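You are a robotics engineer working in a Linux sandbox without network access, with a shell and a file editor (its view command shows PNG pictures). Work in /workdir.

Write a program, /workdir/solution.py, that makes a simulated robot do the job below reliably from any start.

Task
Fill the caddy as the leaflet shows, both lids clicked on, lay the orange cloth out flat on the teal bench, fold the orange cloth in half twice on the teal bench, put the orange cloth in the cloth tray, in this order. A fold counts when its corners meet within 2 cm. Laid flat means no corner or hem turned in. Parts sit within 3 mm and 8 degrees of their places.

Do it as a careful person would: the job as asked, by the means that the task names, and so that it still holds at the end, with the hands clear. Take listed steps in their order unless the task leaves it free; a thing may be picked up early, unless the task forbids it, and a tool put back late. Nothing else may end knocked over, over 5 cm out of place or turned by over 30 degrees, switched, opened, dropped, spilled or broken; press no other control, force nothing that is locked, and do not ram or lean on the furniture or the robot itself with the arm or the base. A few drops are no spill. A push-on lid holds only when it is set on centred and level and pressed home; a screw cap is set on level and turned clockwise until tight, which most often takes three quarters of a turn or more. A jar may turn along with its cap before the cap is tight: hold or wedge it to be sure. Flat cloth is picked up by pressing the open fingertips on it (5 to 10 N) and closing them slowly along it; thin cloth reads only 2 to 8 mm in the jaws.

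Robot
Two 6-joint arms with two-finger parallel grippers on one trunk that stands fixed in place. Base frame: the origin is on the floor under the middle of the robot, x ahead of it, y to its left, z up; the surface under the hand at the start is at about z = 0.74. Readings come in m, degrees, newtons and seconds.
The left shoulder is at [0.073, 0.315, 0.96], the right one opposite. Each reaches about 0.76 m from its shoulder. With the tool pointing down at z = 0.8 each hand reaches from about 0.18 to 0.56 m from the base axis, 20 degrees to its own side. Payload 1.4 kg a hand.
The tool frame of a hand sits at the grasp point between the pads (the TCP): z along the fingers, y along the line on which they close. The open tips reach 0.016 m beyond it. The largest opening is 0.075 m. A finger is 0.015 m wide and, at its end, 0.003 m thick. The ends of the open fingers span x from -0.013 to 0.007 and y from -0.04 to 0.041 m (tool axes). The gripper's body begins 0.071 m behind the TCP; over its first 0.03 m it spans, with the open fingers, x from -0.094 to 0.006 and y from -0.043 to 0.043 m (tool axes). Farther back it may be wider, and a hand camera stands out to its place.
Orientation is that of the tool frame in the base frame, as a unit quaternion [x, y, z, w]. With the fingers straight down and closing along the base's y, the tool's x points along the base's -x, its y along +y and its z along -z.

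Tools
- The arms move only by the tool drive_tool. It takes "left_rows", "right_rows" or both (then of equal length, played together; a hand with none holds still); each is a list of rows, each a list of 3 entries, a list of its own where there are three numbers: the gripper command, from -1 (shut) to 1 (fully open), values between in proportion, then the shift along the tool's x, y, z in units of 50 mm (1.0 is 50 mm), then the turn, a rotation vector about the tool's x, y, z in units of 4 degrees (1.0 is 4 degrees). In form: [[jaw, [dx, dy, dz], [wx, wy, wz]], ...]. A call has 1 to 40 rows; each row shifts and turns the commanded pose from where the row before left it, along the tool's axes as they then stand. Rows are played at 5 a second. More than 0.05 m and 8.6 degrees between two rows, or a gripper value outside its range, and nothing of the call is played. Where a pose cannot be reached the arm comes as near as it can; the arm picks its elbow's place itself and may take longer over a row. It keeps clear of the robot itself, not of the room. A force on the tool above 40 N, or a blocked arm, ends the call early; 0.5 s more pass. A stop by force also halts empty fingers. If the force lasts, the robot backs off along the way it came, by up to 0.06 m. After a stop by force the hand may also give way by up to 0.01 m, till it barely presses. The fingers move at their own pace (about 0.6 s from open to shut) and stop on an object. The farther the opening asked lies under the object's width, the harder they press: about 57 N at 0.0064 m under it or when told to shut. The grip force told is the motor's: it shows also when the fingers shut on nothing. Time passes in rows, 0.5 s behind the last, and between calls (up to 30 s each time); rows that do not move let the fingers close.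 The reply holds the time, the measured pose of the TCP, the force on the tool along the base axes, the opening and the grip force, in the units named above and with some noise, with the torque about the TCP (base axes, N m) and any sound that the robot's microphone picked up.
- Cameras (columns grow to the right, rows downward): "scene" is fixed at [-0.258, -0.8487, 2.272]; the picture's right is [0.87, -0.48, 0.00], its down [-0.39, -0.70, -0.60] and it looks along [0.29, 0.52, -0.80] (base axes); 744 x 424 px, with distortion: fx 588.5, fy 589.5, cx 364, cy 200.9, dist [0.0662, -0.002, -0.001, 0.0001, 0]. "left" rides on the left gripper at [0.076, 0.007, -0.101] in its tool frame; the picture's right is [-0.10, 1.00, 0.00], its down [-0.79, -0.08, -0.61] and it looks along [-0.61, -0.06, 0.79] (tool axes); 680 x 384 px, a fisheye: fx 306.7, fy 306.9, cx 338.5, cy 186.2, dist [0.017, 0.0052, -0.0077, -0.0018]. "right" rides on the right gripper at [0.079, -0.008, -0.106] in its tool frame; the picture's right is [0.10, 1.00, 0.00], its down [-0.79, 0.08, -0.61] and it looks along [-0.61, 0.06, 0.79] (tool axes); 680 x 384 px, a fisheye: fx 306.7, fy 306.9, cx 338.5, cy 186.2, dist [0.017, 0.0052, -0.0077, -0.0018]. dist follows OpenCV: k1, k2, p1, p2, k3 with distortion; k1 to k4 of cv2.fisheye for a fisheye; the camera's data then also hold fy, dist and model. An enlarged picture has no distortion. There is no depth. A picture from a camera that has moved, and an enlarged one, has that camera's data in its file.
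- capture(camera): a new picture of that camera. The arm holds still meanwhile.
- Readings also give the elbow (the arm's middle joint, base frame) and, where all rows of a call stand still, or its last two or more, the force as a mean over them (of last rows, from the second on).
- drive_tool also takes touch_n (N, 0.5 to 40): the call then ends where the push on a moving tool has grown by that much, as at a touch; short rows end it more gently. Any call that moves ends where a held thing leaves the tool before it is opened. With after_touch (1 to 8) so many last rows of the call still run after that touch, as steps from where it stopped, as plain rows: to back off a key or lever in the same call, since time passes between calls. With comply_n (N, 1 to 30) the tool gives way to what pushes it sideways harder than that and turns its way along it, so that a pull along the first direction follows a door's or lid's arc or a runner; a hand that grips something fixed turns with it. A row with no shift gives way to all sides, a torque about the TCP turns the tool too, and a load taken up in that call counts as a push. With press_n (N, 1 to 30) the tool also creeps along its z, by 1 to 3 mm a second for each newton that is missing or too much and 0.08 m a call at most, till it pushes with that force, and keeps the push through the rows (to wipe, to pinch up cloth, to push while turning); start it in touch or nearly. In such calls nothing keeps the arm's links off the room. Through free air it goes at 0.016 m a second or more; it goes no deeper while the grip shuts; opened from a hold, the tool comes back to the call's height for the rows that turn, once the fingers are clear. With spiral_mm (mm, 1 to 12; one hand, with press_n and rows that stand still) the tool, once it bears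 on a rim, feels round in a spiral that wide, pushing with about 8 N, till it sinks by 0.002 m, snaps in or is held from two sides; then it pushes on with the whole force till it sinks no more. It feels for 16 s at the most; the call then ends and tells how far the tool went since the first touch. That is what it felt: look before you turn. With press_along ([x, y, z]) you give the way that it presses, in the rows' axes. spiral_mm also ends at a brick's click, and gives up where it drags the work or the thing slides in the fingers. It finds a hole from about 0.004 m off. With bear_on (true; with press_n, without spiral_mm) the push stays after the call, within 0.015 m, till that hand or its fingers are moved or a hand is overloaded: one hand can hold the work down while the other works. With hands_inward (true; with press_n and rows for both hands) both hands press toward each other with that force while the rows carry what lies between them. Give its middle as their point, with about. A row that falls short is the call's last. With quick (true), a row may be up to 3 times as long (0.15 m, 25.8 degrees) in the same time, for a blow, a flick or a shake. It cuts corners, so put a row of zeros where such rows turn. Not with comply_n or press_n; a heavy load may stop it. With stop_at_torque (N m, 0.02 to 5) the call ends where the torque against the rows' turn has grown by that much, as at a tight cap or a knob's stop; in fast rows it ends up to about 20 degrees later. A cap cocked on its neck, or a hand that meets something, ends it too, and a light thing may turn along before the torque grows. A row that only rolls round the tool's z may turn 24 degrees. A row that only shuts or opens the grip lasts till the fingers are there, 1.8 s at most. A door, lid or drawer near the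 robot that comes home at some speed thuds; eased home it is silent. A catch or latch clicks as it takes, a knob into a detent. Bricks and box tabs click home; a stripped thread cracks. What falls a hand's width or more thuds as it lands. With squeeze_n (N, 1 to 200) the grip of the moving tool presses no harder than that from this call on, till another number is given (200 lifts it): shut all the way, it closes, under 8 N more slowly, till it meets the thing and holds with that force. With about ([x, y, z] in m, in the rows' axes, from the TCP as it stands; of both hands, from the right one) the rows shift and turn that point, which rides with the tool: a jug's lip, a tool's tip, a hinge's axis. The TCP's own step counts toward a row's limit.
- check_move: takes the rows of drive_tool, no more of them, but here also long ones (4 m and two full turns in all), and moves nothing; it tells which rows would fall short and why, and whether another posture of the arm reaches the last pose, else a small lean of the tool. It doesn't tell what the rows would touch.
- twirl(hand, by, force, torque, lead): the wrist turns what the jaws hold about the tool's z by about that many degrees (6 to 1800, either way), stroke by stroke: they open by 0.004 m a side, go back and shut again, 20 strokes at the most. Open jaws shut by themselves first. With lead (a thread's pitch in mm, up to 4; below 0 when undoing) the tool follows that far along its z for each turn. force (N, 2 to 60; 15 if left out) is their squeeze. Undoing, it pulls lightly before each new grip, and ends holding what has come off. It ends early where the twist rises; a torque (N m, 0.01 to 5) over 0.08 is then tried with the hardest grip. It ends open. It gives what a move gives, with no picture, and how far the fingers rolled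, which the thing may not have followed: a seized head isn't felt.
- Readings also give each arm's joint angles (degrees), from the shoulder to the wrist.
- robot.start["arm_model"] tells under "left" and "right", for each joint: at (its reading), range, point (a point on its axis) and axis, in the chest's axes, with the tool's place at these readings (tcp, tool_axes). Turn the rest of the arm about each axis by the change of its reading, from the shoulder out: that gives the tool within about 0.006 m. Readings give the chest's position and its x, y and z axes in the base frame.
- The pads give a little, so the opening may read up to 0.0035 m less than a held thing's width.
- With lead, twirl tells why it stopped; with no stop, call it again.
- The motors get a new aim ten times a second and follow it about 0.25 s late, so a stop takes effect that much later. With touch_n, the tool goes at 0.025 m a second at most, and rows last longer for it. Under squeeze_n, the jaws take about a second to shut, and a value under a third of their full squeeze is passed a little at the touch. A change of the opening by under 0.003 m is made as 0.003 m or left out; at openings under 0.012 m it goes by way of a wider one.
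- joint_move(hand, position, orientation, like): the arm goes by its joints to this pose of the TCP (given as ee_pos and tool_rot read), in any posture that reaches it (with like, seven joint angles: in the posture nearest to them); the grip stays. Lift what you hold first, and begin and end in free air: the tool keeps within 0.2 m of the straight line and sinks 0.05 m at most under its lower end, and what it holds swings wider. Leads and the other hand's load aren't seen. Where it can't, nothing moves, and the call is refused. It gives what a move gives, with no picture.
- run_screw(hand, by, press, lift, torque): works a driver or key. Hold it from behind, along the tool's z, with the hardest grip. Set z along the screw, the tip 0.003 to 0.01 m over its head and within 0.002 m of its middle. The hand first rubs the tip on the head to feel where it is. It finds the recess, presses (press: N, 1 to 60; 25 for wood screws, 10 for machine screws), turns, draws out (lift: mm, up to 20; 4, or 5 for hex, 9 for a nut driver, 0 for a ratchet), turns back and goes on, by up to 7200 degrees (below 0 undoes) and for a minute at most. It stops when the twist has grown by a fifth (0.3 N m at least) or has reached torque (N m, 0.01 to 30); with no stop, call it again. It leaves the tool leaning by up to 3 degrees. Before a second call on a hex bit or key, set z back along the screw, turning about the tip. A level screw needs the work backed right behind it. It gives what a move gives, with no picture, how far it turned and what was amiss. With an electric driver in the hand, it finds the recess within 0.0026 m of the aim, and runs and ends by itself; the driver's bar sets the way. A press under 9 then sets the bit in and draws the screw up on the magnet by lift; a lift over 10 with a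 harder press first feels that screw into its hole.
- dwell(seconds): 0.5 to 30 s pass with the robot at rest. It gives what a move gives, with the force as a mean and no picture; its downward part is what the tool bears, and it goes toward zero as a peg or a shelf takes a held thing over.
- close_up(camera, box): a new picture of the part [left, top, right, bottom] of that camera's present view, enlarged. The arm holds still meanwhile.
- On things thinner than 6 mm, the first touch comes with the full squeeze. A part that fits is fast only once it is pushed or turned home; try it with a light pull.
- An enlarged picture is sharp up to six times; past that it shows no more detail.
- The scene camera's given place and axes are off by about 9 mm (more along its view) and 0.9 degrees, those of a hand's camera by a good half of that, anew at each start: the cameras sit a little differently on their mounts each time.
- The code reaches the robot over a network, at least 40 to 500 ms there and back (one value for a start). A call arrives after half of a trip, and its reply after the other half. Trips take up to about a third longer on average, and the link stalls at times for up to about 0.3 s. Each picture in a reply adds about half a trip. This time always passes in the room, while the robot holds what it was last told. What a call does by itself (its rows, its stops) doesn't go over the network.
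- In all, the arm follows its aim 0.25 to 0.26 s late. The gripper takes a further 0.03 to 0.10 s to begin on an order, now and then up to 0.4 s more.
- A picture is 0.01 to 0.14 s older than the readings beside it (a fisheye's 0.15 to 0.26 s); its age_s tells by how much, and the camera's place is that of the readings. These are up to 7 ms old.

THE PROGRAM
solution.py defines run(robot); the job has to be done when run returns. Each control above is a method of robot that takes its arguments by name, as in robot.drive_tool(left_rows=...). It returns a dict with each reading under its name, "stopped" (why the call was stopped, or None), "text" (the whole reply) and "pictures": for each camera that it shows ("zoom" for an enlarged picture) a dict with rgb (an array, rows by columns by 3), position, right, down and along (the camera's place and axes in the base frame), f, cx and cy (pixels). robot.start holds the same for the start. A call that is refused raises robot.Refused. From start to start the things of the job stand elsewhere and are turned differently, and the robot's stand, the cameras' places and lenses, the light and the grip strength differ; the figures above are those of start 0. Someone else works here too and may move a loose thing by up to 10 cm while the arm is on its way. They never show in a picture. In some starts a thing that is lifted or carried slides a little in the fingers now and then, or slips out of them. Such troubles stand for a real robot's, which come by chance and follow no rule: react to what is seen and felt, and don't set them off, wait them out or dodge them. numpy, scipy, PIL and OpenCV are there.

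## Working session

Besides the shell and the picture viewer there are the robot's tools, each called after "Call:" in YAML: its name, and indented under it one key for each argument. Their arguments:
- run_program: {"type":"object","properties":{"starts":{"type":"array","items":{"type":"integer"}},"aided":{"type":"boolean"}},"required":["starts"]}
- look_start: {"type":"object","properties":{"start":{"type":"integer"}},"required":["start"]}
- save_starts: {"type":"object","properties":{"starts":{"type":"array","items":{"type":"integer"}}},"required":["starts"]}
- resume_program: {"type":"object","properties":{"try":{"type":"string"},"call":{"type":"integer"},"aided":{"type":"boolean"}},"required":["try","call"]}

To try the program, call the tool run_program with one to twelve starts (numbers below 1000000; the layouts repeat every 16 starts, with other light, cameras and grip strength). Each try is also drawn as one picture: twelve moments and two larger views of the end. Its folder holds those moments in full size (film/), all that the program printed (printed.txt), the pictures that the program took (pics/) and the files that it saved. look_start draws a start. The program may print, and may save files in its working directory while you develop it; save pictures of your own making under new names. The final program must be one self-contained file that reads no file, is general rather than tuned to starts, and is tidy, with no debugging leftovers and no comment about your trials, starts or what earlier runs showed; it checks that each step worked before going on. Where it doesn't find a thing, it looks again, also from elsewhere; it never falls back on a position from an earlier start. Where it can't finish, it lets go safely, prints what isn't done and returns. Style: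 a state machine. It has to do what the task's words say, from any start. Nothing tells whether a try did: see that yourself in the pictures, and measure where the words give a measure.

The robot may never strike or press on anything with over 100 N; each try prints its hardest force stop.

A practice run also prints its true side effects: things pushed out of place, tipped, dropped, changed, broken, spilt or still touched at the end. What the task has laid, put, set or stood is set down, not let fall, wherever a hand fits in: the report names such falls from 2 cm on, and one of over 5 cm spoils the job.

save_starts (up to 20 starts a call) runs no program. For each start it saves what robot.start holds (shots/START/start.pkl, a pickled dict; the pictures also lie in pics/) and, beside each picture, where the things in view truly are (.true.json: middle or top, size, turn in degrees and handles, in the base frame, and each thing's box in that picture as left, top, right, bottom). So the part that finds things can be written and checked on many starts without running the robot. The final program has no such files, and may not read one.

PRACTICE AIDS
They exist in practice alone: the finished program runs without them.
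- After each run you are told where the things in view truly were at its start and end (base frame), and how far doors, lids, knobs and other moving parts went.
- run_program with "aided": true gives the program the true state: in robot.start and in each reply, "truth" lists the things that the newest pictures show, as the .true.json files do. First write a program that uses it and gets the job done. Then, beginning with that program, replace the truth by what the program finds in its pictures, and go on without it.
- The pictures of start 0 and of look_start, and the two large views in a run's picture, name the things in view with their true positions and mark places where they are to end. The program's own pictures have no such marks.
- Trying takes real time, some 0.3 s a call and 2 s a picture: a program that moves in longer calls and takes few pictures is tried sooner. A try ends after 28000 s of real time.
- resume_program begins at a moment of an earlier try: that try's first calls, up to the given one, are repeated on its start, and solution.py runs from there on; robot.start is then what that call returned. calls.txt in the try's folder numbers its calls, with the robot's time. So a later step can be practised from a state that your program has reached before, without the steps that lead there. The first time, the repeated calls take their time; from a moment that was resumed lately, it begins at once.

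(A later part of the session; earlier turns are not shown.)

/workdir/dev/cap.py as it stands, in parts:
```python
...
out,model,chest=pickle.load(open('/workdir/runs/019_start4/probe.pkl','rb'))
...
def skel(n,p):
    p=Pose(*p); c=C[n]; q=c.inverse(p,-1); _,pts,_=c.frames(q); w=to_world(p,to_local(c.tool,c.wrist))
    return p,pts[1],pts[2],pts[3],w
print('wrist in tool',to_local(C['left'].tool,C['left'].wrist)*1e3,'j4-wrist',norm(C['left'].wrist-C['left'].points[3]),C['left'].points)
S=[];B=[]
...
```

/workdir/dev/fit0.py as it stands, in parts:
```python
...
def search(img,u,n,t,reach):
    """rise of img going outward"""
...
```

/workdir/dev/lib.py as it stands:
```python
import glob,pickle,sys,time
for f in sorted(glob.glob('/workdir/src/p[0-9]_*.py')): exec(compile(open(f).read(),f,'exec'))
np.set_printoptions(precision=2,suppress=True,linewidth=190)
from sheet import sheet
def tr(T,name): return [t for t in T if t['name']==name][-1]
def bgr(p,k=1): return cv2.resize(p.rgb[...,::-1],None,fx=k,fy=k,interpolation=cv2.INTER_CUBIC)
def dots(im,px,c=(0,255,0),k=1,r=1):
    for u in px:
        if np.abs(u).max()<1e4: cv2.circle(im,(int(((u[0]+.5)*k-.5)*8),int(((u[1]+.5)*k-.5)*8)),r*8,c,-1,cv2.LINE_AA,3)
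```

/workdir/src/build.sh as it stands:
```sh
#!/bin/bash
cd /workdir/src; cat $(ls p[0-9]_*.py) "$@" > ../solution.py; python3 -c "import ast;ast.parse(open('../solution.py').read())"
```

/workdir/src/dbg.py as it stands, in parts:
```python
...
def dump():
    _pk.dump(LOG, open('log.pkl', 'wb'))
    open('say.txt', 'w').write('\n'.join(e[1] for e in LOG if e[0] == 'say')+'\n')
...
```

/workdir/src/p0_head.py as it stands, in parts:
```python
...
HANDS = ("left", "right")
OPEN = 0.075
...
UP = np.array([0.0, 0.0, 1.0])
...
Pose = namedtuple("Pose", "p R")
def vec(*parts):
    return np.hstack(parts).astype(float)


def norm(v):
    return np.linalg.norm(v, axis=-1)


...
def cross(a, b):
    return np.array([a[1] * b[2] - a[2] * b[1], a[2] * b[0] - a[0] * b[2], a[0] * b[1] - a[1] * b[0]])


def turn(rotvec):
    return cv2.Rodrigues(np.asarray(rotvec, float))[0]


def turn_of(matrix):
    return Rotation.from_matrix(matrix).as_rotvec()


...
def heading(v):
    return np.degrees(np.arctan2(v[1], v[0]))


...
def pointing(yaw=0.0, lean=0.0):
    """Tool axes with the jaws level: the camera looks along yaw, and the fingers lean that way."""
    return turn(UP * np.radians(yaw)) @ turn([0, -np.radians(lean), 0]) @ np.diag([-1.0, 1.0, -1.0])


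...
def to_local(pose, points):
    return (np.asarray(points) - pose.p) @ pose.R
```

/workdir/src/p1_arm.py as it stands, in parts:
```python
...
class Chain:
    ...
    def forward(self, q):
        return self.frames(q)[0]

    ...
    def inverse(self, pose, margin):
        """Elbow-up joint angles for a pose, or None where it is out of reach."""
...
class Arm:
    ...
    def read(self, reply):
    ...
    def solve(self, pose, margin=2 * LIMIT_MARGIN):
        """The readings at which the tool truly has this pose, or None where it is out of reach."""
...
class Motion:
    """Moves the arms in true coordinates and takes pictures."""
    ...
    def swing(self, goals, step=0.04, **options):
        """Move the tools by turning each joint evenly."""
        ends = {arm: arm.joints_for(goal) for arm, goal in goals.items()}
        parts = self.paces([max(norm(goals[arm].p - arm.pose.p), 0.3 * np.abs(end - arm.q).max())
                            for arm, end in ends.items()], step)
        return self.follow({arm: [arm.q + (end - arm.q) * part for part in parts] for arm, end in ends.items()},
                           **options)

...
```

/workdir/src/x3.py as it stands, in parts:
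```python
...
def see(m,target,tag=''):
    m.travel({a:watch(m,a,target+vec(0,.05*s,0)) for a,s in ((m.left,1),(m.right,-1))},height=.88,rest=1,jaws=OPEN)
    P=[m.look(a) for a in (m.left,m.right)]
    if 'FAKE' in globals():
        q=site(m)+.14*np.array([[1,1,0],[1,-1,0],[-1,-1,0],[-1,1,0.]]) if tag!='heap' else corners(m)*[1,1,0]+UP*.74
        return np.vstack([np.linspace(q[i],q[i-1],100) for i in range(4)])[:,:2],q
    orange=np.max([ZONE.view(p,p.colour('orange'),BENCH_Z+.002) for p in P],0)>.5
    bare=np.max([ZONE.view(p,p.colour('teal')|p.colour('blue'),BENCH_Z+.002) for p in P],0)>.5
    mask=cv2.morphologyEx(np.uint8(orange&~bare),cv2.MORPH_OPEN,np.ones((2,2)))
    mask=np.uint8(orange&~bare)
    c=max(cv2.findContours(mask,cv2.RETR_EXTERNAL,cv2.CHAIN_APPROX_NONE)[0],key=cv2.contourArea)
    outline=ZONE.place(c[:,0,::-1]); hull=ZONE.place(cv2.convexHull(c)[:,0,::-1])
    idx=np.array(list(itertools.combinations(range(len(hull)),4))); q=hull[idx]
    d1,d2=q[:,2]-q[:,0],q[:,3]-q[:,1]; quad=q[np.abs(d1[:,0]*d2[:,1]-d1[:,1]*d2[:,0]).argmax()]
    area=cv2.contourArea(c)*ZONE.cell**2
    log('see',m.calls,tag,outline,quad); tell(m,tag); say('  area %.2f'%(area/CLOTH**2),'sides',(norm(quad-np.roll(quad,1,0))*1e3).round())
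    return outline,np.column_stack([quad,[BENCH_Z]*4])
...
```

```bash
cd /workdir/dev; python3 - <<'E'
exec(open('cap.py').read().split("print('wrist")[0])
n=0
for kind,T,text in out[:60]:
    a,b=T[0][-1][0],T[1][-1][0]
    if abs(a[0][2]-b[0][2])<.01: print(len(T[0]),'end dist %.0f'%(norm(a[0]-b[0])*1e3),(a[0]*1e3).round(),re.sub(r'(\d+, ){3,}','..',text)[:100])
E
```

```text
30 end dist 30 [424. 149. 770.] every row is in reach
30 end dist 30 [ 351. -133.  800.] every row is in reach
30 end dist 30 [291. 113. 800.] every row is in reach
30 end dist 30 [362. -41. 770.] left hand would fall short: row 13 (row 13: the arm would meet the other arm; short by 0.003 m and 0
30 end dist 30 [388.   8. 800.] every row is in reach
30 end dist 30 [331.  26. 770.] every row is in reach
30 end dist 30 [387. 121. 800.] every row is in reach
30 end dist 30 [271. -25. 800.] right hand would fall short: row ..30 (row 1: the arm would meet the robot's body; short by 0.036 m 
30 end dist 30 [526. -56. 900.] every row is in reach
30 end dist 30 [330.  52. 800.] right hand would fall short: row ..30 (row 1: the arm would meet the robot's body; short by 0.074 m 
30 end dist 30 [463.  15. 770.] every row is in reach
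30 end dist 30 [418.   6. 800.] left hand would fall short: row 21 (row 21: the arm would meet the other arm; short by 0.005 m and 0
30 end dist 30 [407. 126. 770.] every row is in reach
30 end dist 30 [291.  15. 800.] left hand would fall short: row ..5 (row 1: the arm would meet the robot's body; short by 0.019 m an
30 end dist 30 [314.  10. 900.] every row is in reach
30 end dist 30 [374. -25. 900.] right hand would fall short: row 16 (row 16: the arm would meet the other arm; short by 0.005 m and 
26 end dist 70 [528. 125. 800.] every row is in reach
30 end dist 30 [ 447. -114.  900.] left hand would fall short: row 26 (row 26: the arm would meet the other arm; short by 0.003 m and 0
30 end dist 30 [ 339.  105. 1050.] every row is in reach
30 end dist 30 [306.  85. 900.] every row is in reach
30 end dist 30 [310.  67. 900.] every row is in reach
30 end dist 30 [288. -62. 800.] right hand would fall short: row ..30 (row 1: the arm would meet the robot's body; short by 0.015 m 
24 end dist 90 [409. 162. 800.] every row is in reach
30 end dist 30 [357. 127. 800.] every row is in reach
30 end dist 30 [402. -74. 900.] left hand would fall short: row 25 (row 25: the arm would meet the other arm; short by 0.004 m and 0
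30 end dist 30 [382.   9. 800.] every row is in reach
23 end dist 100 [431. 180. 770.] every row is in reach
30 end dist 30 [500. 148. 770.] every row is in reach
30 end dist 30 [378.  -4. 900.] left hand would fall short: row 30 (row 30: the arm would meet the other arm; short by 0.003 m and 0
30 end dist 30 [ 303. -117.  900.] right hand would fall short: row 24 (row 24: the arm would meet the other arm; short by 0.005 m and 
30 end dist 30 [435. 124. 900.] every row is in reach
30 end dist 30 [287.  18. 900.] every row is in reach
19 end dist 140 [507. 123. 770.] every row is in reach
20 end dist 130 [537. 168. 900.] every row is in reach
30 end dist 30 [429. -94. 800.] left hand would fall short: row 23 (row 23: the arm would meet the other arm; short by 0.003 m and 0
```

```bash
cd /workdir/dev; cat > cap2.py <<'E'
exec(open('cap.py').read().split("print('wrist")[0])
still={n:skel(n,Pose(vec(.36,s*.25,.945),pointing(0,15))) for n,s in (('left',1),('right',-1))}
S=[];B=[]
for kind,T,text in out:
    for i,n in enumerate(HANDS):
        if kind not in('pair',n): continue
        tr=T[i] if kind=='pair' else T; o=still[HANDS[1-i]]
        m=re.search(n+r' hand would fall short: row ([\d, ]+) \(row (\d+): ([^;]+)',text)
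        if not m:
            for k in (len(tr)-1,len(tr)//2): S.append((skel(n,tr[k][0]),o,1)); B.append((skel(n,tr[k][0]),1))
            continue
        f=int(m.group(2))
        if f==1: continue
        if 'other arm' in m.group(3): S+=[(skel(n,tr[f-2][0]),o,1),(skel(n,tr[f-1][0]),o,-1)]
        elif 'body' in m.group(3): B+=[(skel(n,tr[f-2][0]),1),(skel(n,tr[f-1][0]),-1)]
def arr(K): return [np.array([k[0].p for k in K]),np.array([k[0].R for k in K])]+[np.array([k[i] for k in K]) for i in (1,2,3,4)]
A=[arr([s[i] for s in S]) for i in (0,1)]; lab=np.array([s[2] for s in S]); print((lab<0).sum(),len(lab))
def balls(a,x):
    p,R,sh,el,j4,w=a; T=x[:15].reshape(5,3); pts=[p+R@vec(t[0],0,t[1]) for t in T]; rad=list(T[:,2])
    for u,v,r,n in ((w,j4,x[15],3),(j4,el,x[16],8),(el,sh,x[17],6)):
        for f in np.linspace(0,1,n): pts.append(u+(v-u)*f); rad.append(r)
    return np.stack(pts,1),np.array(rad)
def gap(x):
    (a,ra),(b,rb)=balls(A[0],x),balls(A[1],x); return (norm(a[:,:,None]-b[:,None])-ra[:,None]-rb).min((1,2))
x0=vec(0,0,.04,-.02,-.04,.05,-.044,-.09,.06,-.044,-.14,.06,.07,-.11,.04,.05,.045,.045)
r=least_squares(lambda x:vec(np.minimum(gap(x)*lab-.001,0),(x-x0)*.15),x0); g=gap(r.x)
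print((r.x*1e3).round(),'\nneg gaps',np.percentile(g[lab<0]*1e3,[0,5,50,95,100]),'pos',np.percentile(g[lab>0]*1e3,[0,1,5,50]))
a=arr([b[0] for b in B]); bl=np.array([b[1] for b in B]); pts,rad=balls(a,r.x)
def bgap(y,pts=pts,rad=rad):
    d=np.maximum(np.stack([pts[...,0]-y[0],pts[...,2]-y[1],np.abs(pts[...,1])-y[2]],-1),0); g1=(norm(d)-rad)[:,:16].min(1)
    g2=(norm(pts[...,:2]-[y[3],0])-y[4]-rad)[:,:16].min(1)
    return np.minimum(g1,g2)
y0=vec(.15,.74,.6,0,.06); rb=least_squares(lambda y:vec(np.minimum(bgap(y)*bl-.001,0),(y-y0)*.02),y0); g=bgap(rb.x)
print((rb.x*1e3).round(),'\nneg gaps',np.percentile(g[bl<0]*1e3,[0,5,50,80,95,100]),'pos',np.percentile(g[bl>0]*1e3,[0,1,5,50]))
for i in np.where((bl<0)&(g>.015))[0][:40]: print((a[0][i]*1e3).round(),'%.0f %.0f'%(heading(cross(a[1][i][:,1],UP)),np.degrees(np.arccos(-a[1][i][2,2]))),'wrist',(a[5][i]*1e3).round(),'elbow',(a[3][i]*1e3).round(),'%.0f'%(g[i]*1e3))
E
python3 cap2.py
```

```text
121 1886
[ -46.   -8.  -19.   55.  -17.  -15. -144. -101.  104.  -66. -370.  102.  243. -293.   62.  -17.  -21.  -25.] 
neg gaps [-110.63  -36.06   58.44  196.52  233.54] pos [-134.08  -74.83  -38.64   87.33]
[199. 774. 579.  19. -36.] 
neg gaps [-87.09 -54.95  25.53  46.52  61.25 138.45] pos [-87.09 -62.42 -46.52  92.33]
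[ 251. -182.  770.] 35 10 wrist [ 263. -174.  941.] elbow [ 126. -259. 1218.] 22
[187. 455. 794.] 73 20 wrist [182. 440. 965.] elbow [  56.  295. 1223.] 32
[ 211. -121.  836.] -85 0 wrist [ 215. -165. 1002.] elbow [ 136.   73. 1107.] 62
[294. 346. 760.] -3 20 wrist [278. 346. 931.] elbow [ 130.  315. 1219.] 54
[ 222. -434.  760.] -91 20 wrist [ 222. -419.  931.] elbow [ 107. -334. 1221.] 28
[252. 139. 800.] -114 0 wrist [234.  98. 966.] elbow [ 116.  235. 1216.] 24
[233. -14. 764.] -7 10 wrist [247. -16. 935.] elbow [ 147.  153. 1177.] 15
[222. 312. 760.] 66 10 wrist [228. 325. 931.] elbow [  96.  305. 1223.] 16
[ 282. -252.  800.] 35 30 wrist [ 245. -278.  966.] elbow [  47. -301. 1222.] 56
[240.  81. 730.] 38 0 wrist [275. 108. 896.] elbow [ 174.  -84. 1099.] 15
[ 258. -136.  730.] -18 0 wrist [ 300. -149.  896.] elbow [ 191. -218. 1187.] 23
[264. 380. 764.] 12 10 wrist [278. 383. 935.] elbow [ 134.  328. 1217.] 25
[216. 178. 800.] -109 45 wrist [244. 259. 949.] elbow [ 102.  291. 1223.] 49
[186. 282. 900.] 77 0 wrist [ 196.  325. 1066.] elbow [ -47.  280. 1190.] 95
[ 210. -437.  800.] 48 0 wrist [ 240. -405.  966.] elbow [  90. -317. 1224.] 58
[210. -67. 730.] -49 15 wrist [ 266. -132.  879.] elbow [ 185. -198. 1183.] 15
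[232. 139. 764.] 15 10 wrist [245. 143. 935.] elbow [ 128.  242. 1215.] 15
[ 216. -100.  824.] -110 20 wrist [222. -85. 995.] elbow [ 126.  142. 1176.] 76
[257.  56. 806.] -4 30 wrist [212.  59. 972.] elbow [ 124. -149. 1181.] 35
[162. 355. 900.] 90 0 wrist [ 162.  399. 1066.] elbow [ -15.  227. 1193.] 124
[ 222. -257.  800.] 88 45 wrist [ 219. -344.  949.] elbow [  90. -308. 1224.] 22
[ 229. -129.  782.] -2 20 wrist [ 214. -129.  953.] elbow [ 134.   95. 1135.] 20
[270. -11. 730.] 43 20 wrist [259. -22. 901.] elbow [ 166.  128. 1151.] 45
[ 258. -526.  730.] -53 20 wrist [ 249. -514.  901.] elbow [ 154. -407. 1194.] 41
[222. 418. 700.] -13 20 wrist [207. 421. 871.] elbow [ 170.  391. 1194.] 15
[251.  58. 752.] 52 10 wrist [260.  69. 923.] elbow [ 156.  189. 1191.] 33
[174. 237. 800.] 8 0 wrist [218. 243. 966.] elbow [  54.  302. 1223.] 58
[ 198. -252.  800.] -44 15 wrist [ 260. -311.  949.] elbow [ 120. -303. 1221.] 43
[222.  44. 800.] -67 0 wrist [240.   3. 966.] elbow [ 135.  176. 1192.] 47
[226. -84. 806.] -16 30 wrist [182. -71. 972.] elbow [  92. -240. 1220.] 30
[246. 233. 760.] 58 20 wrist [238. 220. 931.] elbow [ 115.  275. 1221.] 33
[215.  -4. 782.] 10 20 wrist [200.  -7. 953.] elbow [ 119.  171. 1194.] 20
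[215. -41. 824.] -87 0 wrist [217. -85. 990.] elbow [ 130.  128. 1166.] 49
[168. 373. 800.] 3 15 wrist [253. 377. 949.] elbow [ 125.  326. 1219.] 45
[ 239. -286.  812.] 109 0 wrist [ 224. -245.  978.] elbow [  47. -304. 1222.] 36
[ 216. -409.  800.] -7 20 wrist [ 201. -407.  971.] elbow [  41. -286. 1220.] 38
[198. 425. 800.] -24 10 wrist [211. 419. 971.] elbow [  67.  305. 1224.] 48
[207. 440. 812.] -34 10 wrist [219. 432. 983.] elbow [  70.  309. 1224.] 60
[ 306. -167.  800.] -2 30 wrist [ 261. -166.  966.] elbow [  97. -275. 1223.] 69
[ 222. -262.  800.] 86 45 wrist [ 216. -349.  949.] elbow [  89. -309. 1224.] 25
```

```bash
cd /workdir/dev; python3 - <<'E'
s=open('cap2.py').read()
s=s.replace("        m=re.search(","""        p0=Pose(vec(.36,.25*(1-2*i),.945),pointing(0,15)); p1=Pose(*tr[0][0]); d=to_local(p0,p1.p); w=turn_of(p0.R.T@p1.R); N=int(max(norm(d)/.05,np.degrees(norm(w))/8.6))+1; pp,RR=p0
        for _ in range(N): pp,RR=pp+RR@d/N,RR@turn(w/N)
        tr=[((p[0]+pp-p1.p,p[1]),j) for p,j in tr]
        if any(C[n].inverse(Pose(*p),-1) is None for p,j in tr): continue
        m=re.search(""")
s=s.replace("[:40]","[:12]")
open('cap3.py','w').write(s)
E
python3 cap3.py
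```

```text
118 1828
[  75.   21.   39.  -18.  -40.   12. -129. -164.  119.   76. -425.   74.  192. -229.   57.   19.   -6.   49.] 
neg gaps [-97.27 -36.04  58.57 182.12 260.8 ] pos [-106.57  -72.11  -38.95   87.31]
[195. 705. 451. 131. -41.] 
neg gaps [-57.07 -38.73   1.3   36.1   66.23 140.92] pos [-59.18 -38.73 -24.41  72.66]
[264. 274. 700.] -98 20 wrist [266. 289. 871.] elbow [ 209.  292. 1190.] 40
[ 41.  75. 842.] -85 0 wrist [  45.   32. 1008.] elbow [  57.  242. 1221.] 16
[ 296. -245.  801.] 35 30 wrist [ 259. -271.  967.] elbow [  62. -300. 1223.] 31
[167. 270. 900.] 77 0 wrist [ 176.  312. 1066.] elbow [ -72.  286. 1175.] 66
[ 259. -431.  805.] 48 0 wrist [ 289. -399.  971.] elbow [ 122. -327. 1220.] 49
[244. 186. 771.] 98 15 wrist [233. 271. 920.] elbow [ 120.  290. 1221.] 49
[ 51. 153. 824.] -110 20 wrist [ 56. 168. 995.] elbow [  63.  412. 1189.] 34
[ 99. 316. 897.] 90 0 wrist [  99.  360. 1063.] elbow [ -38.  149. 1132.] 112
[357.  12. 729.] 43 20 wrist [346.   2. 900.] elbow [ 211.  143. 1134.] 77
[330.  36. 757.] 52 10 wrist [339.  47. 929.] elbow [ 197.  176. 1166.] 55
[162. 235. 801.] 8 0 wrist [206. 242. 967.] elbow [  41.  307. 1221.] 36
[ 171. -233.  805.] -44 15 wrist [ 233. -292.  955.] elbow [  88. -299. 1224.] 61
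```

```bash
cd /workdir/dev; python3 - <<'E'
exec(open('cap2.py').read().split("def balls")[0])
for i in np.where(lab<0)[0][:24]: print((A[0][0][i]*1e3).round(),'%.0f %.0f'%(heading(cross(A[0][1][i][:,1],UP)),np.degrees(np.arccos(-A[0][1][i][2,2]))),'wrist',(A[0][5][i]*1e3).round(),'elbow',(A[0][3][i]*1e3).round(),'other',(A[1][0][i]*1e3).round())
E
grep -n "check_move" *.py ../src/t*.py | head
```

```text
121 1886
[281.  -4. 900.] 67 20 wrist [ 275.  -18. 1071.] elbow [ 114. -230. 1215.] other [360. 250. 945.]
[384.  41. 770.] 42 0 wrist [417.  70. 936.] elbow [ 237.  186. 1143.] other [ 360. -250.  945.]
[477.  -6. 770.] -60 20 wrist [469.   8. 941.] elbow [ 258.  158. 1101.] other [ 360. -250.  945.]
[413.  51. 800.] 1 0 wrist [457.  52. 966.] elbow [ 254.  178. 1121.] other [ 360. -250.  945.]
[ 325.  121. 1250.] -28 60 wrist [ 218.  179. 1371.] elbow [  35.  319. 1219.] other [ 360. -250.  945.]
[295. -86. 900.] -27 45 wrist [ 218.  -47. 1049.] elbow [  92. -249. 1221.] other [360. 250. 945.]
[443. -94. 900.] 11 45 wrist [ 358. -111. 1049.] elbow [ 193.  116. 1124.] other [ 360. -250.  945.]
[ 435.   29. 1000.] -7 45 wrist [ 349.   39. 1149.] elbow [ 127.  239. 1214.] other [ 360. -250.  945.]
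[404. -49. 900.] -83 30 wrist [ 399.   -4. 1066.] elbow [ 191.  182. 1173.] other [ 360. -250.  945.]
[378.  -4. 900.] 37 10 wrist [ 389.    5. 1071.] elbow [ 200.  174. 1163.] other [ 360. -250.  945.]
[ 301. -177.  900.] 12 0 wrist [ 343. -168. 1066.] elbow [ 126. -269. 1219.] other [360. 250. 945.]
[358.  82. 870.] -15 10 wrist [ 372.   78. 1041.] elbow [ 169.  223. 1198.] other [ 360. -250.  945.]
[496.  -2. 900.] -63 60 wrist [ 439.  106. 1021.] elbow [ 192.  233. 1191.] other [ 360. -250.  945.]
[411. -64. 800.] 26 30 wrist [371. -84. 966.] elbow [ 211.  113. 1105.] other [ 360. -250.  945.]
[548.   0. 770.] -13 30 wrist [504.  11. 936.] elbow [ 279. -147. 1051.] other [360. 250. 945.]
[424.  16. 770.] 18 0 wrist [466.  29. 936.] elbow [ 271. -129. 1039.] other [360. 250. 945.]
[480. -23. 770.] -66 45 wrist [446.  56. 919.] elbow [ 242.  185. 1137.] other [ 360. -250.  945.]
[352.  30. 900.] 21 0 wrist [ 393.   45. 1066.] elbow [ 195.  197. 1177.] other [ 360. -250.  945.]
[ 341. -129.  770.] -36 20 wrist [ 329. -120.  941.] elbow [ 175. -223. 1196.] other [360. 250. 945.]
[287.  -9. 800.] -26 20 wrist [273.  -2. 971.] elbow [ 143.  181. 1193.] other [ 360. -250.  945.]
[345.  11. 900.] 37 0 wrist [ 380.   38. 1066.] elbow [ 207. -145. 1140.] other [360. 250. 945.]
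[324.  61. 770.] 0 10 wrist [338.  61. 941.] elbow [ 186.  192. 1180.] other [ 360. -250.  945.]
[495. 119. 800.] -58 10 wrist [503. 106. 971.] elbow [ 272.  207. 1118.] other [ 360. -250.  945.]
[311. -74. 800.] 45 0 wrist [342. -43. 966.] elbow [ 195.  136. 1141.] other [ 360. -250.  945.]
```

```bash
cd /workdir/dev; cat > cap4.py <<'E'
exec(open('cap.py').read().split("print('wrist")[0])
def fix(tr,i,mode):
    p0=Pose(vec(.36,.25*(1-2*i),.945),pointing(0,15)); p1=Pose(*tr[0][0]); d=to_local(p0,p1.p); w=turn_of(p0.R.T@p1.R); N=int(max(norm(d)/.05,np.degrees(norm(w))/8.6))+1; pp,RR=p0
    for _ in range(N): pp,RR=pp+RR@d/N,RR@turn(w/N)
    return [(p[0]+(pp-p1.p)*mode,p[1]) for p,j in tr]
for mode in (0,1):
  D=[];O=[]
  for kind,T,text in out[:420]:
    t=[fix(T[i],i,mode) for i in (0,1)]; m=re.search(r'\(row (\d+): the arm would meet the other',text)
    d=norm(np.array([p[0] for p in t[0]])-np.array([p[0] for p in t[1]]))
    if m: D.append(d[int(m.group(1))-1])
    elif 'every' in text: O.append(d.min())
  print(mode,np.percentile(D,[0,10,50,90,100]),np.percentile(O,[0,10,50]))
for kind,T,text in out[:420]:
    if 'other arm' in text and len(text)%9==0: print(len(T[0]),text[:260])
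E
python3 cap4.py
```

```text
0 [0.03 0.08 0.15 0.23 0.28] [0.03 0.03 0.1 ]
1 [0.02 0.09 0.17 0.27 0.33] [0.01 0.05 0.12]
30 right hand would fall short: row 17 (row 17: the arm would meet the other arm; short by 0.004 m and 0.0 degrees; another posture of the arm reaches the last pose)
30 right hand would fall short: row 16 (row 16: the arm would meet the other arm; short by 0.005 m and 0.0 degrees; another posture of the arm reaches the last pose)
30 left hand would fall short: row 26 (row 26: the arm would meet the other arm; short by 0.003 m and 0.0 degrees; no clear posture reaches the last pose from here; it does with the tool turned by [-10.0, -2.0, -11.0] degrees about the base axes)
30 right hand would fall short: row 24 (row 24: the arm would meet the other arm; short by 0.005 m and 0.0 degrees; another posture of the arm reaches the last pose)
25 right hand would fall short: row 21 (row 21: the arm would meet the other arm; short by 0.006 m and 0.0 degrees; another posture of the arm reaches the last pose)
20 right hand would fall short: row 19 (row 19: the arm would meet the other arm; short by 0.005 m and 0.0 degrees; another posture of the arm reaches the last pose)
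30 right hand would fall short: row 16 (row 16: the arm would meet the other arm; short by 0.004 m and 0.0 degrees; another posture of the arm reaches the last pose)
23 right hand would fall short: row 15 (row 15: the arm would meet the other arm; short by 0.004 m and 0.0 degrees; another posture of the arm reaches the last pose)
30 right hand would fall short: row 22 (row 22: the arm would meet the other arm; short by 0.006 m and 0.0 degrees; another posture of the arm reaches the last pose)
30 right hand would fall short: row 13 (row 13: the arm would meet the other arm; short by 0.004 m and 0.0 degrees; another posture of the arm reaches the last pose)
30 right hand would fall short: row 13 (row 13: the arm would meet the other arm; short by 0.003 m and 0.0 degrees; another posture of the arm reaches the last pose)
30 right hand would fall short: row 29 (row 29: the arm would meet the other arm; short by 0.005 m and 0.0 degrees; another posture of the arm reaches the last pose)
30 right hand would fall short: row 26 (row 26: the arm would meet the other arm; short by 0.005 m and 0.0 degrees; another posture of the arm reaches the last pose)
30 right hand would fall short: row 28 (row 28: the arm would meet the other arm; short by 0.004 m and 0.0 degrees; another posture of the arm reaches the last pose)
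28 right hand would fall short: row 26 (row 26: the arm would meet the other arm; short by 0.004 m and 0.0 degrees; another posture of the arm reaches the last pose)
30 right hand would fall short: row 18 (row 18: the arm would meet the other arm; short by 0.005 m and 0.0 degrees; another posture of the arm reaches the last pose)
30 right hand would fall short: row 23 (row 23: the arm would meet the other arm; short by 0.005 m and 0.0 degrees; another posture of the arm reaches the last pose)
30 right hand would fall short: row 26 (row 26: the arm would meet the other arm; short by 0.004 m and 0.0 degrees; another posture of the arm reaches the last pose)
30 right hand would fall short: row 30 (row 30: the arm would meet the other arm; short by 0.005 m and 0.0 degrees; another posture of the arm reaches the last pose)
30 right hand would fall short: row 16 (row 16: the arm would meet the other arm; short by 0.005 m and 0.0 degrees; another posture of the arm reaches the last pose)
30 right hand would fall short: row 20 (row 20: the arm would meet the other arm; short by 0.006 m and 0.0 degrees; another posture of the arm reaches the last pose)
30 right hand would fall short: row 27 (row 27: the arm would meet the other arm; short by 0.005 m and 0.0 degrees; another posture of the arm reaches the last pose)
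30 right hand would fall short: row 25 (row 25: the arm would meet the other arm; short by 0.005 m and 0.0 degrees; another posture of the arm reaches the last pose)
30 right hand would fall short: row 22 (row 22: the arm would meet the other arm; short by 0.006 m and 0.0 degrees; another posture of the arm reaches the last pose)
18 right hand would fall short: row 13 (row 13: the arm would meet the other arm; short by 0.005 m and 0.0 degrees; another posture of the arm reaches the last pose)
20 right hand would fall short: row 20 (row 20: the arm would meet the other arm; short by 0.005 m and 0.0 degrees; another posture of the arm reaches the last pose)
30 right hand would fall short: row 22 (row 22: the arm would meet the other arm; short by 0.005 m and 0.0 degrees; another posture of the arm reaches the last pose)
30 right hand would fall short: row 19 (row 19: the arm would meet the other arm; short by 0.006 m and 0.0 degrees; another posture of the arm reaches the last pose)
29 right hand would fall short: row 18 (row 18: the arm would meet the other arm; short by 0.004 m and 0.0 degrees; another posture of the arm reaches the last pose)
30 right hand would fall short: row 20 (row 20: the arm would meet the other arm; short by 0.005 m and 0.0 degrees; another posture of the arm reaches the last pose)
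30 right hand would fall short: row 17 (row 17: the arm would meet the other arm; short by 0.005 m and 0.0 degrees; another posture of the arm reaches the last pose)
29 right hand would fall short: row 11 (row 11: the arm would meet the other arm; short by 0.004 m and 0.0 degrees; another posture of the arm reaches the last pose)
30 right hand would fall short: row 21 (row 21: the arm would meet the other arm; short by 0.005 m and 0.0 degrees; another posture of the arm reaches the last pose)
30 right hand would fall short: row 21 (row 21: the arm would meet the other arm; short by 0.005 m and 0.0 degrees; another posture of the arm reaches the last pose)
30 right hand would fall short: row 14 (row 14: the arm would meet the other arm; short by 0.005 m and 0.0 degrees; another posture of the arm reaches the last pose)
```

```bash
cd /workdir/src; cat > x4.py <<'E'
def rows_of(track):
    return [[float(2*j/OPEN-1),(to_local(a,b.p)/.05).tolist(),(np.degrees(turn_of(a.R.T@b.R))/4).tolist()] for (a,_),(b,j) in zip(track,track[1:])]
def work(robot):
    m=Motion(robot); L,R=m.arms['left'],m.arms['right']; rng=np.random.default_rng(1); out=[]
    for a in (L,R): a.errors[:]=0
    def probe(a,T):
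        o=R if a is L else L; q1=a.chain.inverse(T[0][0],.02); q0=a.chain.inverse(a.told,-1)
        lead=[(a.told,0)]+[(a.chain.forward(q0+(q1-q0)*f),0) for f in np.linspace(0,1,5)[1:]]; tr=[lead[0]]
        for (p,_),(n,_) in zip(lead,lead[1:]): tr+=[(Pose(n.p,p.R),T[0][1]),(n,T[0][1])]
        r=robot.check_move(**{a.name+'_rows':rows_of(tr+T)}); out.append((a.name,[(tuple(p),j) for p,j in T],r['text'],tuple(o.chain.forward(o.q))))
    home={L:Pose(vec(.36,.4,.95),pointing(0,15)),R:Pose(vec(.36,-.4,.95),pointing(0,15))}
    for o,p,yaw,lean in ((L,(.35,.05,.9),-30,0),(R,(.45,-.05,.9),60,35),(L,(.42,.0,.92),0,20),(R,(.33,0,.9),0,0),(L,(.45,.05,.9),-80,45)):
        a=R if o is L else L; s=1 if a is L else -1
        m.swing(home,rest=1); m.swing({o:Pose(vec(p),pointing(yaw,lean))},rest=2); n=0
        while n<50:
            c=vec(p)+vec(rng.uniform(-.12,.12),0,rng.choice([0,0,0,.08,-.08,-.15])); rot=pointing(-s*rng.uniform(-50,100),rng.choice([0,0,10,20,30,45,60])); T=[]
            for k in range(32):
                g=Pose(c+vec(0,s*(.27-.008*k),0),rot)
                if a.solve(g,.02) is None: break
                T.append((g,.05))
            if len(T)>22: probe(a,T); n+=1
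    m.swing({L:Pose(vec(.36,.55,.95),pointing(20,15)),R:Pose(vec(.42,-.3,.95),pointing(0,15))},rest=1); n=0
    while n<250:
        a=R; mode=n%2
        rot=pointing(rng.uniform(-120,120),rng.choice([-15,0,0,10,20,30,45])); y=-rng.uniform(-.15,.6); x=rng.uniform(.18,.32); z=rng.choice([.7,.73,.76,.8,.9,1.0]); T=[]
        for k in range(32):
            p=Pose(vec(x,y,.9-.007*k) if mode else vec(.37-.007*k,y,z),rot)
            if a.chain.inverse(p,.02) is None: break
            T.append((p,.05))
        if len(T)>22: probe(a,T); n+=1
    _pk.dump((out,robot.start['arm_model'],robot.start['chest position']),open('probe.pkl','wb'))
E
./build.sh dbg.py x0.py x4.py
```

```text
(no output)
```

Call:
run_program:
  starts: [4]

```text
start 4: the program ran to its end; ended at 201 s after 511 calls; force stops 0; side effects: none; picture: runs/020_start4/film.png
truly, at the start (base frame, m): blue pump dispenser middle [0.353, 0.221, 0.777], turned -99.0 degrees; white swab tube middle [0.337, 0.405, 0.779], turned -62.0 degrees; yellow cleaner dropper middle [0.336, 0.497, 0.785], turned -129.0 degrees; red dust blower middle [0.235, 0.38, 0.79], turned -4.0 degrees; steel dispenser lid middle [0.251, 0.295, 0.747], turned -146.0 degrees; green tube lid middle [0.488, 0.452, 0.747], turned 153.0 degrees; orange cloth middle [0.409, -0.073, 0.757], its own corners [[0.433, -0.067, 0.741], [0.447, -0.13, 0.74], [0.293, -0.056, 0.741], [0.367, 0.072, 0.742]], 31% lying open; teal bench top [0.49, 0.05, 0.74], turned -90.0 degrees; cloth tray top [0.385, -0.35, 0.744], turned -90.0 degrees; cleaning caddy middle [0.485, 0.31, 0.753], turned -90.0 degrees; cloth tray middle [0.385, -0.35, 0.752], turned -90.0 degrees; leaflet middle [0.649, 0.372, 0.873], turned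 -93.0 degrees
truly, at the end (base frame, m): blue pump dispenser middle [0.353, 0.221, 0.777], turned -99.0 degrees; white swab tube middle [0.337, 0.405, 0.779], turned -62.0 degrees; yellow cleaner dropper middle [0.336, 0.497, 0.785], turned -129.0 degrees; red dust blower middle [0.235, 0.38, 0.79], turned -4.0 degrees; steel dispenser lid middle [0.251, 0.295, 0.747], turned -146.0 degrees; green tube lid middle [0.488, 0.452, 0.747], turned 153.0 degrees; orange cloth middle [0.409, -0.073, 0.757], its own corners [[0.433, -0.067, 0.741], [0.447, -0.13, 0.74], [0.293, -0.056, 0.741], [0.367, 0.072, 0.742]], 31% lying open; teal bench top [0.49, 0.05, 0.74], turned -90.0 degrees; cloth tray top [0.385, -0.35, 0.744], turned -90.0 degrees; cloth tray middle [0.385, -0.35, 0.752], turned -90.0 degrees; cleaning caddy middle [0.485, 0.31, 0.753], turned -90.0 degrees; leaflet middle [0.649, 0.372, 0.873], turned -93.0 degrees
```

```bash
cd /workdir/dev; cat > cap5.py <<'E'
exec(open('cap.py').read().split("print('wrist")[0].replace('019','020'))
S=[];B=[]
for n,tr,text,op in out:
    o=skel(HANDS[n=='left'],op)
    m=re.search(n+r' hand would fall short: row ([\d, ]+) \(row (\d+): ([^;]+)',text)
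    if not m:
        for k in (len(tr)-1,len(tr)//2): S.append((skel(n,tr[k][0]),o,1)); B.append((skel(n,tr[k][0]),1))
        continue
    f=int(m.group(2))-8
    if f<2: continue
    if 'other arm' in m.group(3): S+=[(skel(n,tr[f-2][0]),o,1),(skel(n,tr[f-1][0]),o,-1)]
    elif 'body' in m.group(3): B+=[(skel(n,tr[f-2][0]),1),(skel(n,tr[f-1][0]),-1)]
E
sed -n '/^def arr/,$p' cap2.py | sed 's/\[:40\]/[:10]/; s/y0=vec(.15,.74/y0=vec(.15,.85/' >> cap5.py; python3 cap5.py
```

```text
206 722
[   6.  -35.   48.  -38.  -75.   45.  -45. -129.   58.  -57. -209.   47.   26. -174.   -2.   71.   37.   45.] 
neg gaps [-49.42 -27.    -7.02  35.11  62.26] pos [-59.73 -26.24 -16.28  96.07]
[181. 840. 425.   0.  60.] 
neg gaps [-54.75 -42.83  -2.17  21.5   46.07  80.43] pos [-48.57 -42.01 -25.7   46.36]
[ 251. -193.  700.] -31 0 wrist [ 289. -215.  866.] elbow [ 215. -242. 1180.] 17
[ 264. -191.  732.] -9 0 wrist [ 308. -198.  898.] elbow [ 194. -245. 1193.] 29
[ 290. -431.  711.] -32 20 wrist [ 277. -423.  882.] elbow [ 187. -372. 1192.] 34
[272.  64. 730.] -33 10 wrist [284.  56. 901.] elbow [ 178. -112. 1130.] 33
[ 256. -379.  739.] 10 0 wrist [ 300. -371.  905.] elbow [ 184. -336. 1201.] 21
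[ 293. -361.  760.] -9 20 wrist [ 278. -359.  931.] elbow [ 131. -319. 1219.] 46
[ 286. -413.  760.] 11 20 wrist [ 271. -416.  931.] elbow [ 135. -341. 1216.] 39
[ 251. -280.  800.] -111 0 wrist [ 236. -321.  966.] elbow [  63. -300. 1223.] 21
[288. 122. 781.] -15 20 wrist [273. 126. 952.] elbow [ 165.  -90. 1114.] 41
[279. -52. 700.] -18 10 wrist [293. -56. 871.] elbow [ 195. -159. 1157.] 38
```

```bash
cd /workdir/dev; cat > cap6.py <<'E'
exec(open('cap5.py').read().split("def balls")[0])
a=arr([b[0] for b in B]); bl=np.array([b[1] for b in B])
def balls(a,x):
    p,R,sh,el,j4,w=a; T=x[:18].reshape(6,3); pts=[p+R@vec(t[0],0,t[1]) for t in T]; rad=list(T[:,2])
    for u,v,r,n in ((w,j4,x[18],3),(j4,el,x[19],7)):
        for f in np.linspace(0,1,n): pts.append(u+(v-u)*f); rad.append(r)
    return np.stack(pts,1),np.array(rad)
def gap(x):
    (a,ra),(b,rb)=balls(A[0],x),balls(A[1],x); return (norm(a[:,:,None]-b[:,None])-ra[:,None]-rb).min((1,2))
def bgap(x):
    pts,rad=balls(a,x); y=x[20:]
    d=np.maximum(np.stack([pts[...,0]-y[0],pts[...,2]-y[1],y[2]-pts[...,2]],-1),0); g1=(norm(d)-rad).min(1)
    d=np.maximum(np.stack([norm(pts[...,:2]-[.06,-.3])-y[3],pts[...,2]-y[4],.85-pts[...,2]],-1),0); g2=(norm(d)-rad)[:,:7].min(1)
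    return np.minimum(g1,g2)
x0=vec(-.005,-.005,.025,-.03,-.05,.045,-.044,-.09,.06,-.044,-.13,.05,.078,-.115,.035,.03,-.11,.03,.045,.045,.14,.87,.8,.06,1.0)
best=None; rng=np.random.default_rng(0)
for k in range(8):
    r=least_squares(lambda x:vec(np.minimum(gap(x)*lab-.001,0),np.minimum(bgap(x)*bl-.001,0),(x-x0)*.25),x0+rng.normal(0,.008*(k>0),len(x0)),loss='soft_l1',f_scale=.005)
    if best is None or r.cost<best.cost: best=r
x=best.x; print((x*1e3).round())
for g,l in ((gap(x),lab),(bgap(x),bl)): print('neg',np.percentile(g[l<0]*1e3,[0,5,50,80,95,100]),'pos',np.percentile(g[l>0]*1e3,[0,1,5,20]))
def d(a,i): return '%s %.0f %.0f'%((a[0][i]*1e3).round(),heading(cross(a[1][i][:,1],UP)),np.degrees(np.arccos(-a[1][i][2,2])))
g=gap(x)
for i in np.argsort(-g*(lab<0))[:8]: print(d(A[0],i),'|',d(A[1],i),'%.0f'%(g[i]*1e3))
g=bgap(x)
for i in np.argsort(-g*(bl<0))[:8]: print(d(a,i),'wrist',(a[5][i]*1e3).round(),'%.0f'%(g[i]*1e3))
E
python3 cap6.py
```

```text
206 722
[ -16.  130.    1.  -31.   16.    1.  -80.  -54.   15.  -39. -137.   43.  123.   13.   -0.   85. -102.    0.   69.   34.  243.  748.  646.   77. 1020.]
neg [-33.92 -21.67  -3.43  18.72  47.34  73.86] pos [-27.81 -21.21 -10.58   3.11]
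neg [-9.72 -0.72 -0.11  0.26  2.26 19.59] pos [-14.9   -8.44  -0.72  -0.11]
[367. 100. 820.] 28 20 | [448. -52. 900.] 60 35 74
[347. -12. 820.] 63 30 | [447.  52. 899.] -80 45 67
[357. -76. 820.] -34 20 | [447.  52. 899.] -80 45 63
[ 353. -124.  820.] -28 60 | [350.  49. 902.] -30 0 60
[417. 124. 750.] 46 45 | [448. -52. 900.] 60 35 60
[ 377. -102.  770.] 31 30 | [416.  -1. 921.] -0 20 57
[437. -36. 750.] 21 60 | [350.  49. 902.] -30 0 56
[357.  68. 750.] 36 20 | [448. -52. 900.] 60 35 56
[194. 136. 872.] 91 30 wrist [ 195.   91. 1038.] 20
[185.  60. 858.] 26 30 wrist [ 144.   40. 1024.] 14
[ 251. -190.  800.] 108 15 wrist [ 225. -109.  949.] 13
[199. -34. 872.] 68 20 wrist [ 193.  -49. 1043.] 7
[ 167. -285.  900.] -49 0 wrist [ 196. -318. 1066.] 7
[186.  98. 816.] -2 20 wrist [171.  99. 987.] 3
[199.  28. 823.] 14 30 wrist [155.  17. 989.] 3
[ 251. -280.  800.] -111 0 wrist [ 236. -321.  966.] 2
```

```bash
cd /workdir/dev; python3 - <<'E'
s=open('cap6.py').read()
s=s.replace("d=np.maximum(np.stack([pts[...,0]-y[0],pts[...,2]-y[1],y[2]-pts[...,2]],-1),0); g1=(norm(d)-rad).min(1)","d=np.stack([pts[...,0]-y[0],pts[...,2]-y[1],y[2]-pts[...,2]],-1); g1=(norm(np.maximum(d,0))+np.minimum(d.max(-1),0)-rad).min(1)")
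s=s.replace("d=np.maximum(np.stack([norm(pts[...,:2]-[.06,-.3])-y[3],pts[...,2]-y[4],.85-pts[...,2]],-1),0); g2=(norm(d)-rad)[:,:7].min(1)","d=np.stack([norm(pts[...,:2]-[.06,-.3])-y[3],pts[...,2]-y[4],.85-pts[...,2]],-1); g2=(norm(np.maximum(d,0))+np.minimum(d.max(-1),0)-rad)[:,:7].min(1)")
s=s.replace("(x-x0)*.25","(x-x0)*.6").replace("range(8)","range(4)").replace("[:8]","[:4]")
s+="""
for k in range(5):
    sel=np.where((lab<0)&(norm(A[1][0]-np.unique(A[1][0][lab<0].round(2),axis=0)[k])<.01))[0]; g=gap(x)[sel]; print(d(A[1],sel[0]),np.percentile(g*1e3,[0,25,50,75,100]))
    if k in(0,1):
        for i in sel[:14]: print('    ',d(A[0],i),'%.0f'%(gap(x)[i]*1e3))
"""
open('cap7.py','w').write(s)
E
python3 cap7.py
```

```text
Still running in the background as job /tmp/bash_jobs.1000/fcb87bced2d7 (pid 3722).
```

```bash
kill -- -$(cat /tmp/bash_jobs.1000/fcb87bced2d7/pid); cd /workdir/dev; sed -i 's/f_scale=.005)/f_scale=.005,max_nfev=40)/; s/range(4)/range(2)/' cap7.py; time OMP_NUM_THREADS=1 timeout 200 python3 cap7.py
```

```text
206 722
[  34.   17.   36.  -27.  -48.   37.  -39.  -88.   26.  -37. -130.   45.   74.  -54.   34.   28. -105.   35.   69.   67.  231.  772.  818.   73.  922.]
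neg [-32.81 -22.67  -3.91  13.64  41.47  72.11] pos [-44.46 -28.89 -12.73   1.79]
neg [-15.17  -3.69   0.28   4.56  19.75  48.92] pos [-28.25 -10.97  -3.28   0.25]
[367. 100. 820.] 28 20 | [448. -52. 900.] 60 35 72
[357. -76. 820.] -34 20 | [447.  52. 899.] -80 45 66
[ 438. -116.  900.] -39 60 | [447.  52. 899.] -80 45 55
[ 353. -124.  820.] -28 60 | [350.  49. 902.] -30 0 55
[ 190. -179.  872.] 100 15 wrist [ 176.  -95. 1021.] 49
[184.  17. 872.] 71 0 wrist [ 198.   59. 1038.] 47
[199. -34. 872.] 68 20 wrist [ 193.  -49. 1043.] 36
[ 216. -245.  900.] -110 15 wrist [ 186. -325. 1049.] 36
[330.   1. 903.] 0 0 [-32.81 -10.14  -4.15   8.83  47.33]
     [363. 134. 900.] 18 10 0
     [252.  70. 900.] 39 0 -8
     [227.  62. 900.] -75 0 -28
     [334. 158. 900.] -29 0 -1
     [340. 126. 980.] 19 20 -8
     [384. 118. 900.] -68 20 -6
     [296. 110. 980.] -5 20 6
     [418.  22. 750.] -45 60 9
     [445. 118. 980.] -75 45 47
     [425. 158. 900.] -98 0 -15
     [304. 134. 750.] 23 20 27
     [407. 134. 820.] -53 10 -7
     [262.  86. 900.] -8 10 -11
     [267. 166. 750.] -66 0 24
[350.  49. 902.] -30 0 [-29.77 -10.95  -1.08   4.98  54.77]
     [ 353. -124.  820.] -28 60 55
     [458. -68. 900.] 13 10 -17
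     [429. -92. 900.] 32 10 -16
     [ 339. -100.  750.] 10 0 4
     [ 279. -124.  980.] 63 0 5
     [297. -52. 900.] 97 20 -8
     [461. -52. 900.] 31 45 -13
     [ 296. -140.  820.] 95 0 18
     [ 354. -148.  900.] 44 0 6
     [416. -60. 900.] 88 30 -4
     [240.  20. 820.] 19 20 -3
     [ 372. -124.  820.] 76 0 -30
     [352. -60. 820.] 63 20 -11
     [ 419. -124.  750.] 70 0 3
[416.  -1. 921.] -0 20 [-26.63 -14.67  -5.79   5.31  38.92]
[448. -52. 900.] 60 35 [-30.83 -10.71  -4.69  20.14  72.11]
[447.  52. 899.] -80 45 [-31.02 -11.91  -4.82  11.54  65.94]
real	0m20.232s
user	0m16.318s
sys	0m3.831s
```

```bash
cd /workdir/dev; cat > cap8.py <<'E'
exec(open('cap5.py').read().split("def balls")[0])
a=arr([b[0] for b in B]); bl=np.array([b[1] for b in B])
def pts(a,loc): return np.stack([a[0]+a[1]@vec(l) for l in loc],1)
cam=pts(a,[(.078,0,-.115)])[:,0]
import collections
for lo,hi in ((.7,.78),(.78,.82),(.82,.85),(.85,.88),(.88,.91),(.91,.95),(.95,1.2)):
    s=(cam[:,2]>=lo)&(cam[:,2]<hi); print(lo,'neg',np.sort(cam[s&(bl<0),0]*1e3).round()[::-1][:12],'pos',np.sort(cam[s&(bl>0),0]*1e3).round()[:6])
for i in np.where((bl<0)&((cam[:,0]>.2)|(cam[:,2]>.92)))[0][::2]: print((a[0][i]*1e3).round(),'%.0f %.0f'%(heading(cross(a[1][i][:,1],UP)),np.degrees(np.arccos(-a[1][i][2,2]))),'cam',(cam[i]*1e3).round(),'wrist',(a[5][i]*1e3).round())
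def chainpts(a):
    P=[pts(a,[(0,0,0),(-.02,0,-.04),(-.044,0,-.08),(-.044,0,-.12),(-.044,0,-.166),(.06,0,-.115)])]
    P+=[np.stack([a[5]+(a[4]-a[5])*f for f in (.5,1)]+[a[4]+(a[3]-a[4])*f for f in (.15,.3,.45)],1)]
    return np.concatenate(P,1)
D=norm(chainpts(A[0])[:,:,None]-chainpts(A[1])[:,None]); g=D.min((1,2))
print(np.percentile(g[lab<0]*1e3,[0,10,25,50,75,90,97,100])); print(collections.Counter(tuple(sorted(np.unravel_index(D[i].argmin(),D[i].shape))) for i in np.where((lab<0)&(g>.14))[0]).most_common(6))
E
python3 cap8.py | sed 's/np.int64//g'
```

```text
206 722
0.7 neg [271. 196. 147. 147. 146. 145. 139. 135. 131. 127. 126. 118.] pos [ 95.  98. 113. 120. 125. 133.]
0.78 neg [226. 207. 207. 195. 189. 187. 187. 184. 182. 182. 181. 180.] pos [ 54.  87.  95.  98. 119. 120.]
0.82 neg [269. 269. 262. 217. 192. 191. 190. 190. 189. 189. 189. 187.] pos [ 20.  77.  81.  94. 113. 125.]
0.85 neg [264. 250. 225. 202. 200. 191. 185. 183. 181. 180. 179. 179.] pos [ 53.  75. 102. 113. 113. 114.]
0.88 neg [284. 266. 265. 247. 187. 139. 124. 111.  78.  74.] pos [ 74.  78. 111. 119. 131. 140.]
0.91 neg [279. 267. 265. 241. 200. 198. 197. 197. 173. 162. 156. 151.] pos [ 73.  79.  85.  85. 103. 103.]
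0.95 neg [232. 197. 158. 157. 123. 117. 115. 115.  96.] pos [17. 28. 31. 41. 43. 44.]
[223.  -6. 730.] 86 0 cam [217. -84. 845.] wrist [226.  38. 896.]
[ 181. -132.  800.] -21 15 cam [ 139. -116.  931.] wrist [ 261. -164.  949.]
[230.   5. 800.] 98 0 cam [241. -72. 915.] wrist [224.  48. 966.]
[ 188. -436.  900.] -36 20 cam [  96. -370.  981.] wrist [ 175. -427. 1071.]
[ 188. -424.  800.] 36 15 cam [ 151. -451.  931.] wrist [ 257. -374.  949.]
[ 222. -391.  816.] -113 20 cam [ 265. -288.  897.] wrist [ 228. -377.  987.]
[194. 136. 872.] 91 30 cam [197.  11. 933.] wrist [ 195.   91. 1038.]
[ 167. -185.  900.] 59 10 cam [ 117. -268. 1000.] wrist [ 174. -173. 1071.]
[ 167. -285.  900.] -49 0 cam [ 115. -226. 1015.] wrist [ 196. -318. 1066.]
[ 242. -364.  809.] 109 0 cam [ 267. -438.  924.] wrist [ 228. -323.  975.]
[ 216. -402.  800.] -110 45 cam [ 262. -274.  826.] wrist [ 245. -321.  949.]
[237.  94. 800.] 119 10 cam [284.  10. 900.] wrist [230. 107. 971.]
[184.  17. 872.] 71 0 cam [158. -56. 987.] wrist [ 198.   59. 1038.]
[ 251. -253.  760.] -109 15 cam [ 266. -210.  891.] wrist [ 223. -334.  909.]
[ 223. -262.  730.] 91 20 cam [ 226. -375.  811.] wrist [ 223. -278.  901.]
[ 210. -268.  844.] 83 10 cam [ 197. -364.  944.] wrist [ 212. -253. 1015.]
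[ 223. -243.  730.] -93 15 cam [ 225. -198.  861.] wrist [ 219. -329.  879.]
[ 167. -236.  900.] -63 10 cam [ 123. -150. 1000.] wrist [ 174. -249. 1071.]
[ 31.01  59.57  82.59 105.51 123.46 139.72 151.68 172.7 ]
[(((0), (2)), 4), (((3), (6)), 3), (((0), (4)), 3), (((0), (3)), 2), (((2), (2)), 2), (((4), (7)), 1)]
```

```bash
cd /workdir/dev; cat > cap9.py <<'E'
exec(open('cap5.py').read().split("def balls")[0])
a=arr([b[0] for b in B]); bl=np.array([b[1] for b in B])
def balls(a,BL):
    P=[a[0]+a[1]@vec(l[:3]) for l in BL]+[a[4]+(a[3]-a[4])*f for f in (0,.25,.5)]
    return np.stack(P,1),vec([l[3] for l in BL],.07,.06,.06)
for w,r,px,pz in ((.025,.06,.155,.86),(.035,.055,.155,.86),(.035,.055,.16,.87)):
    BL=[(0,0,0,.045),(-.044,w,-.08,r),(-.044,-w,-.08,r),(-.044,0,-.166,.065),(.078,0,-.115,.042)]
    P,R=balls(a,BL); g=(norm(np.maximum(P[...,[0,2]]-[px,pz],0))-R).min(1); ok=a[0][:,0]>.2
    print('body neg',np.percentile(g[(bl<0)&ok]*1e3,[0,10,50,90,97,100]))
    (P,R),(Q,_)=balls(A[0],BL),balls(A[1],BL); g=(norm(P[:,:,None]-Q[:,None])-R[:,None]-R).min((1,2)); print('arms neg',np.percentile(g[lab<0]*1e3,[0,10,50,90,97,100]))
E
python3 cap9.py
```

```text
206 722
body neg [-63.42 -42.   -16.67  -0.31   8.44  27.95]
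arms neg [-114.59  -64.6   -28.62    3.94   12.29   30.3 ]
body neg [-63.42 -42.   -17.45  -2.19   6.35  27.95]
arms neg [-91.27 -62.78 -30.35   2.22   9.95  27.12]
body neg [-65.   -42.   -22.76 -10.34  -1.03  18.53]
arms neg [-91.27 -62.78 -30.35   2.22   9.95  27.12]
```

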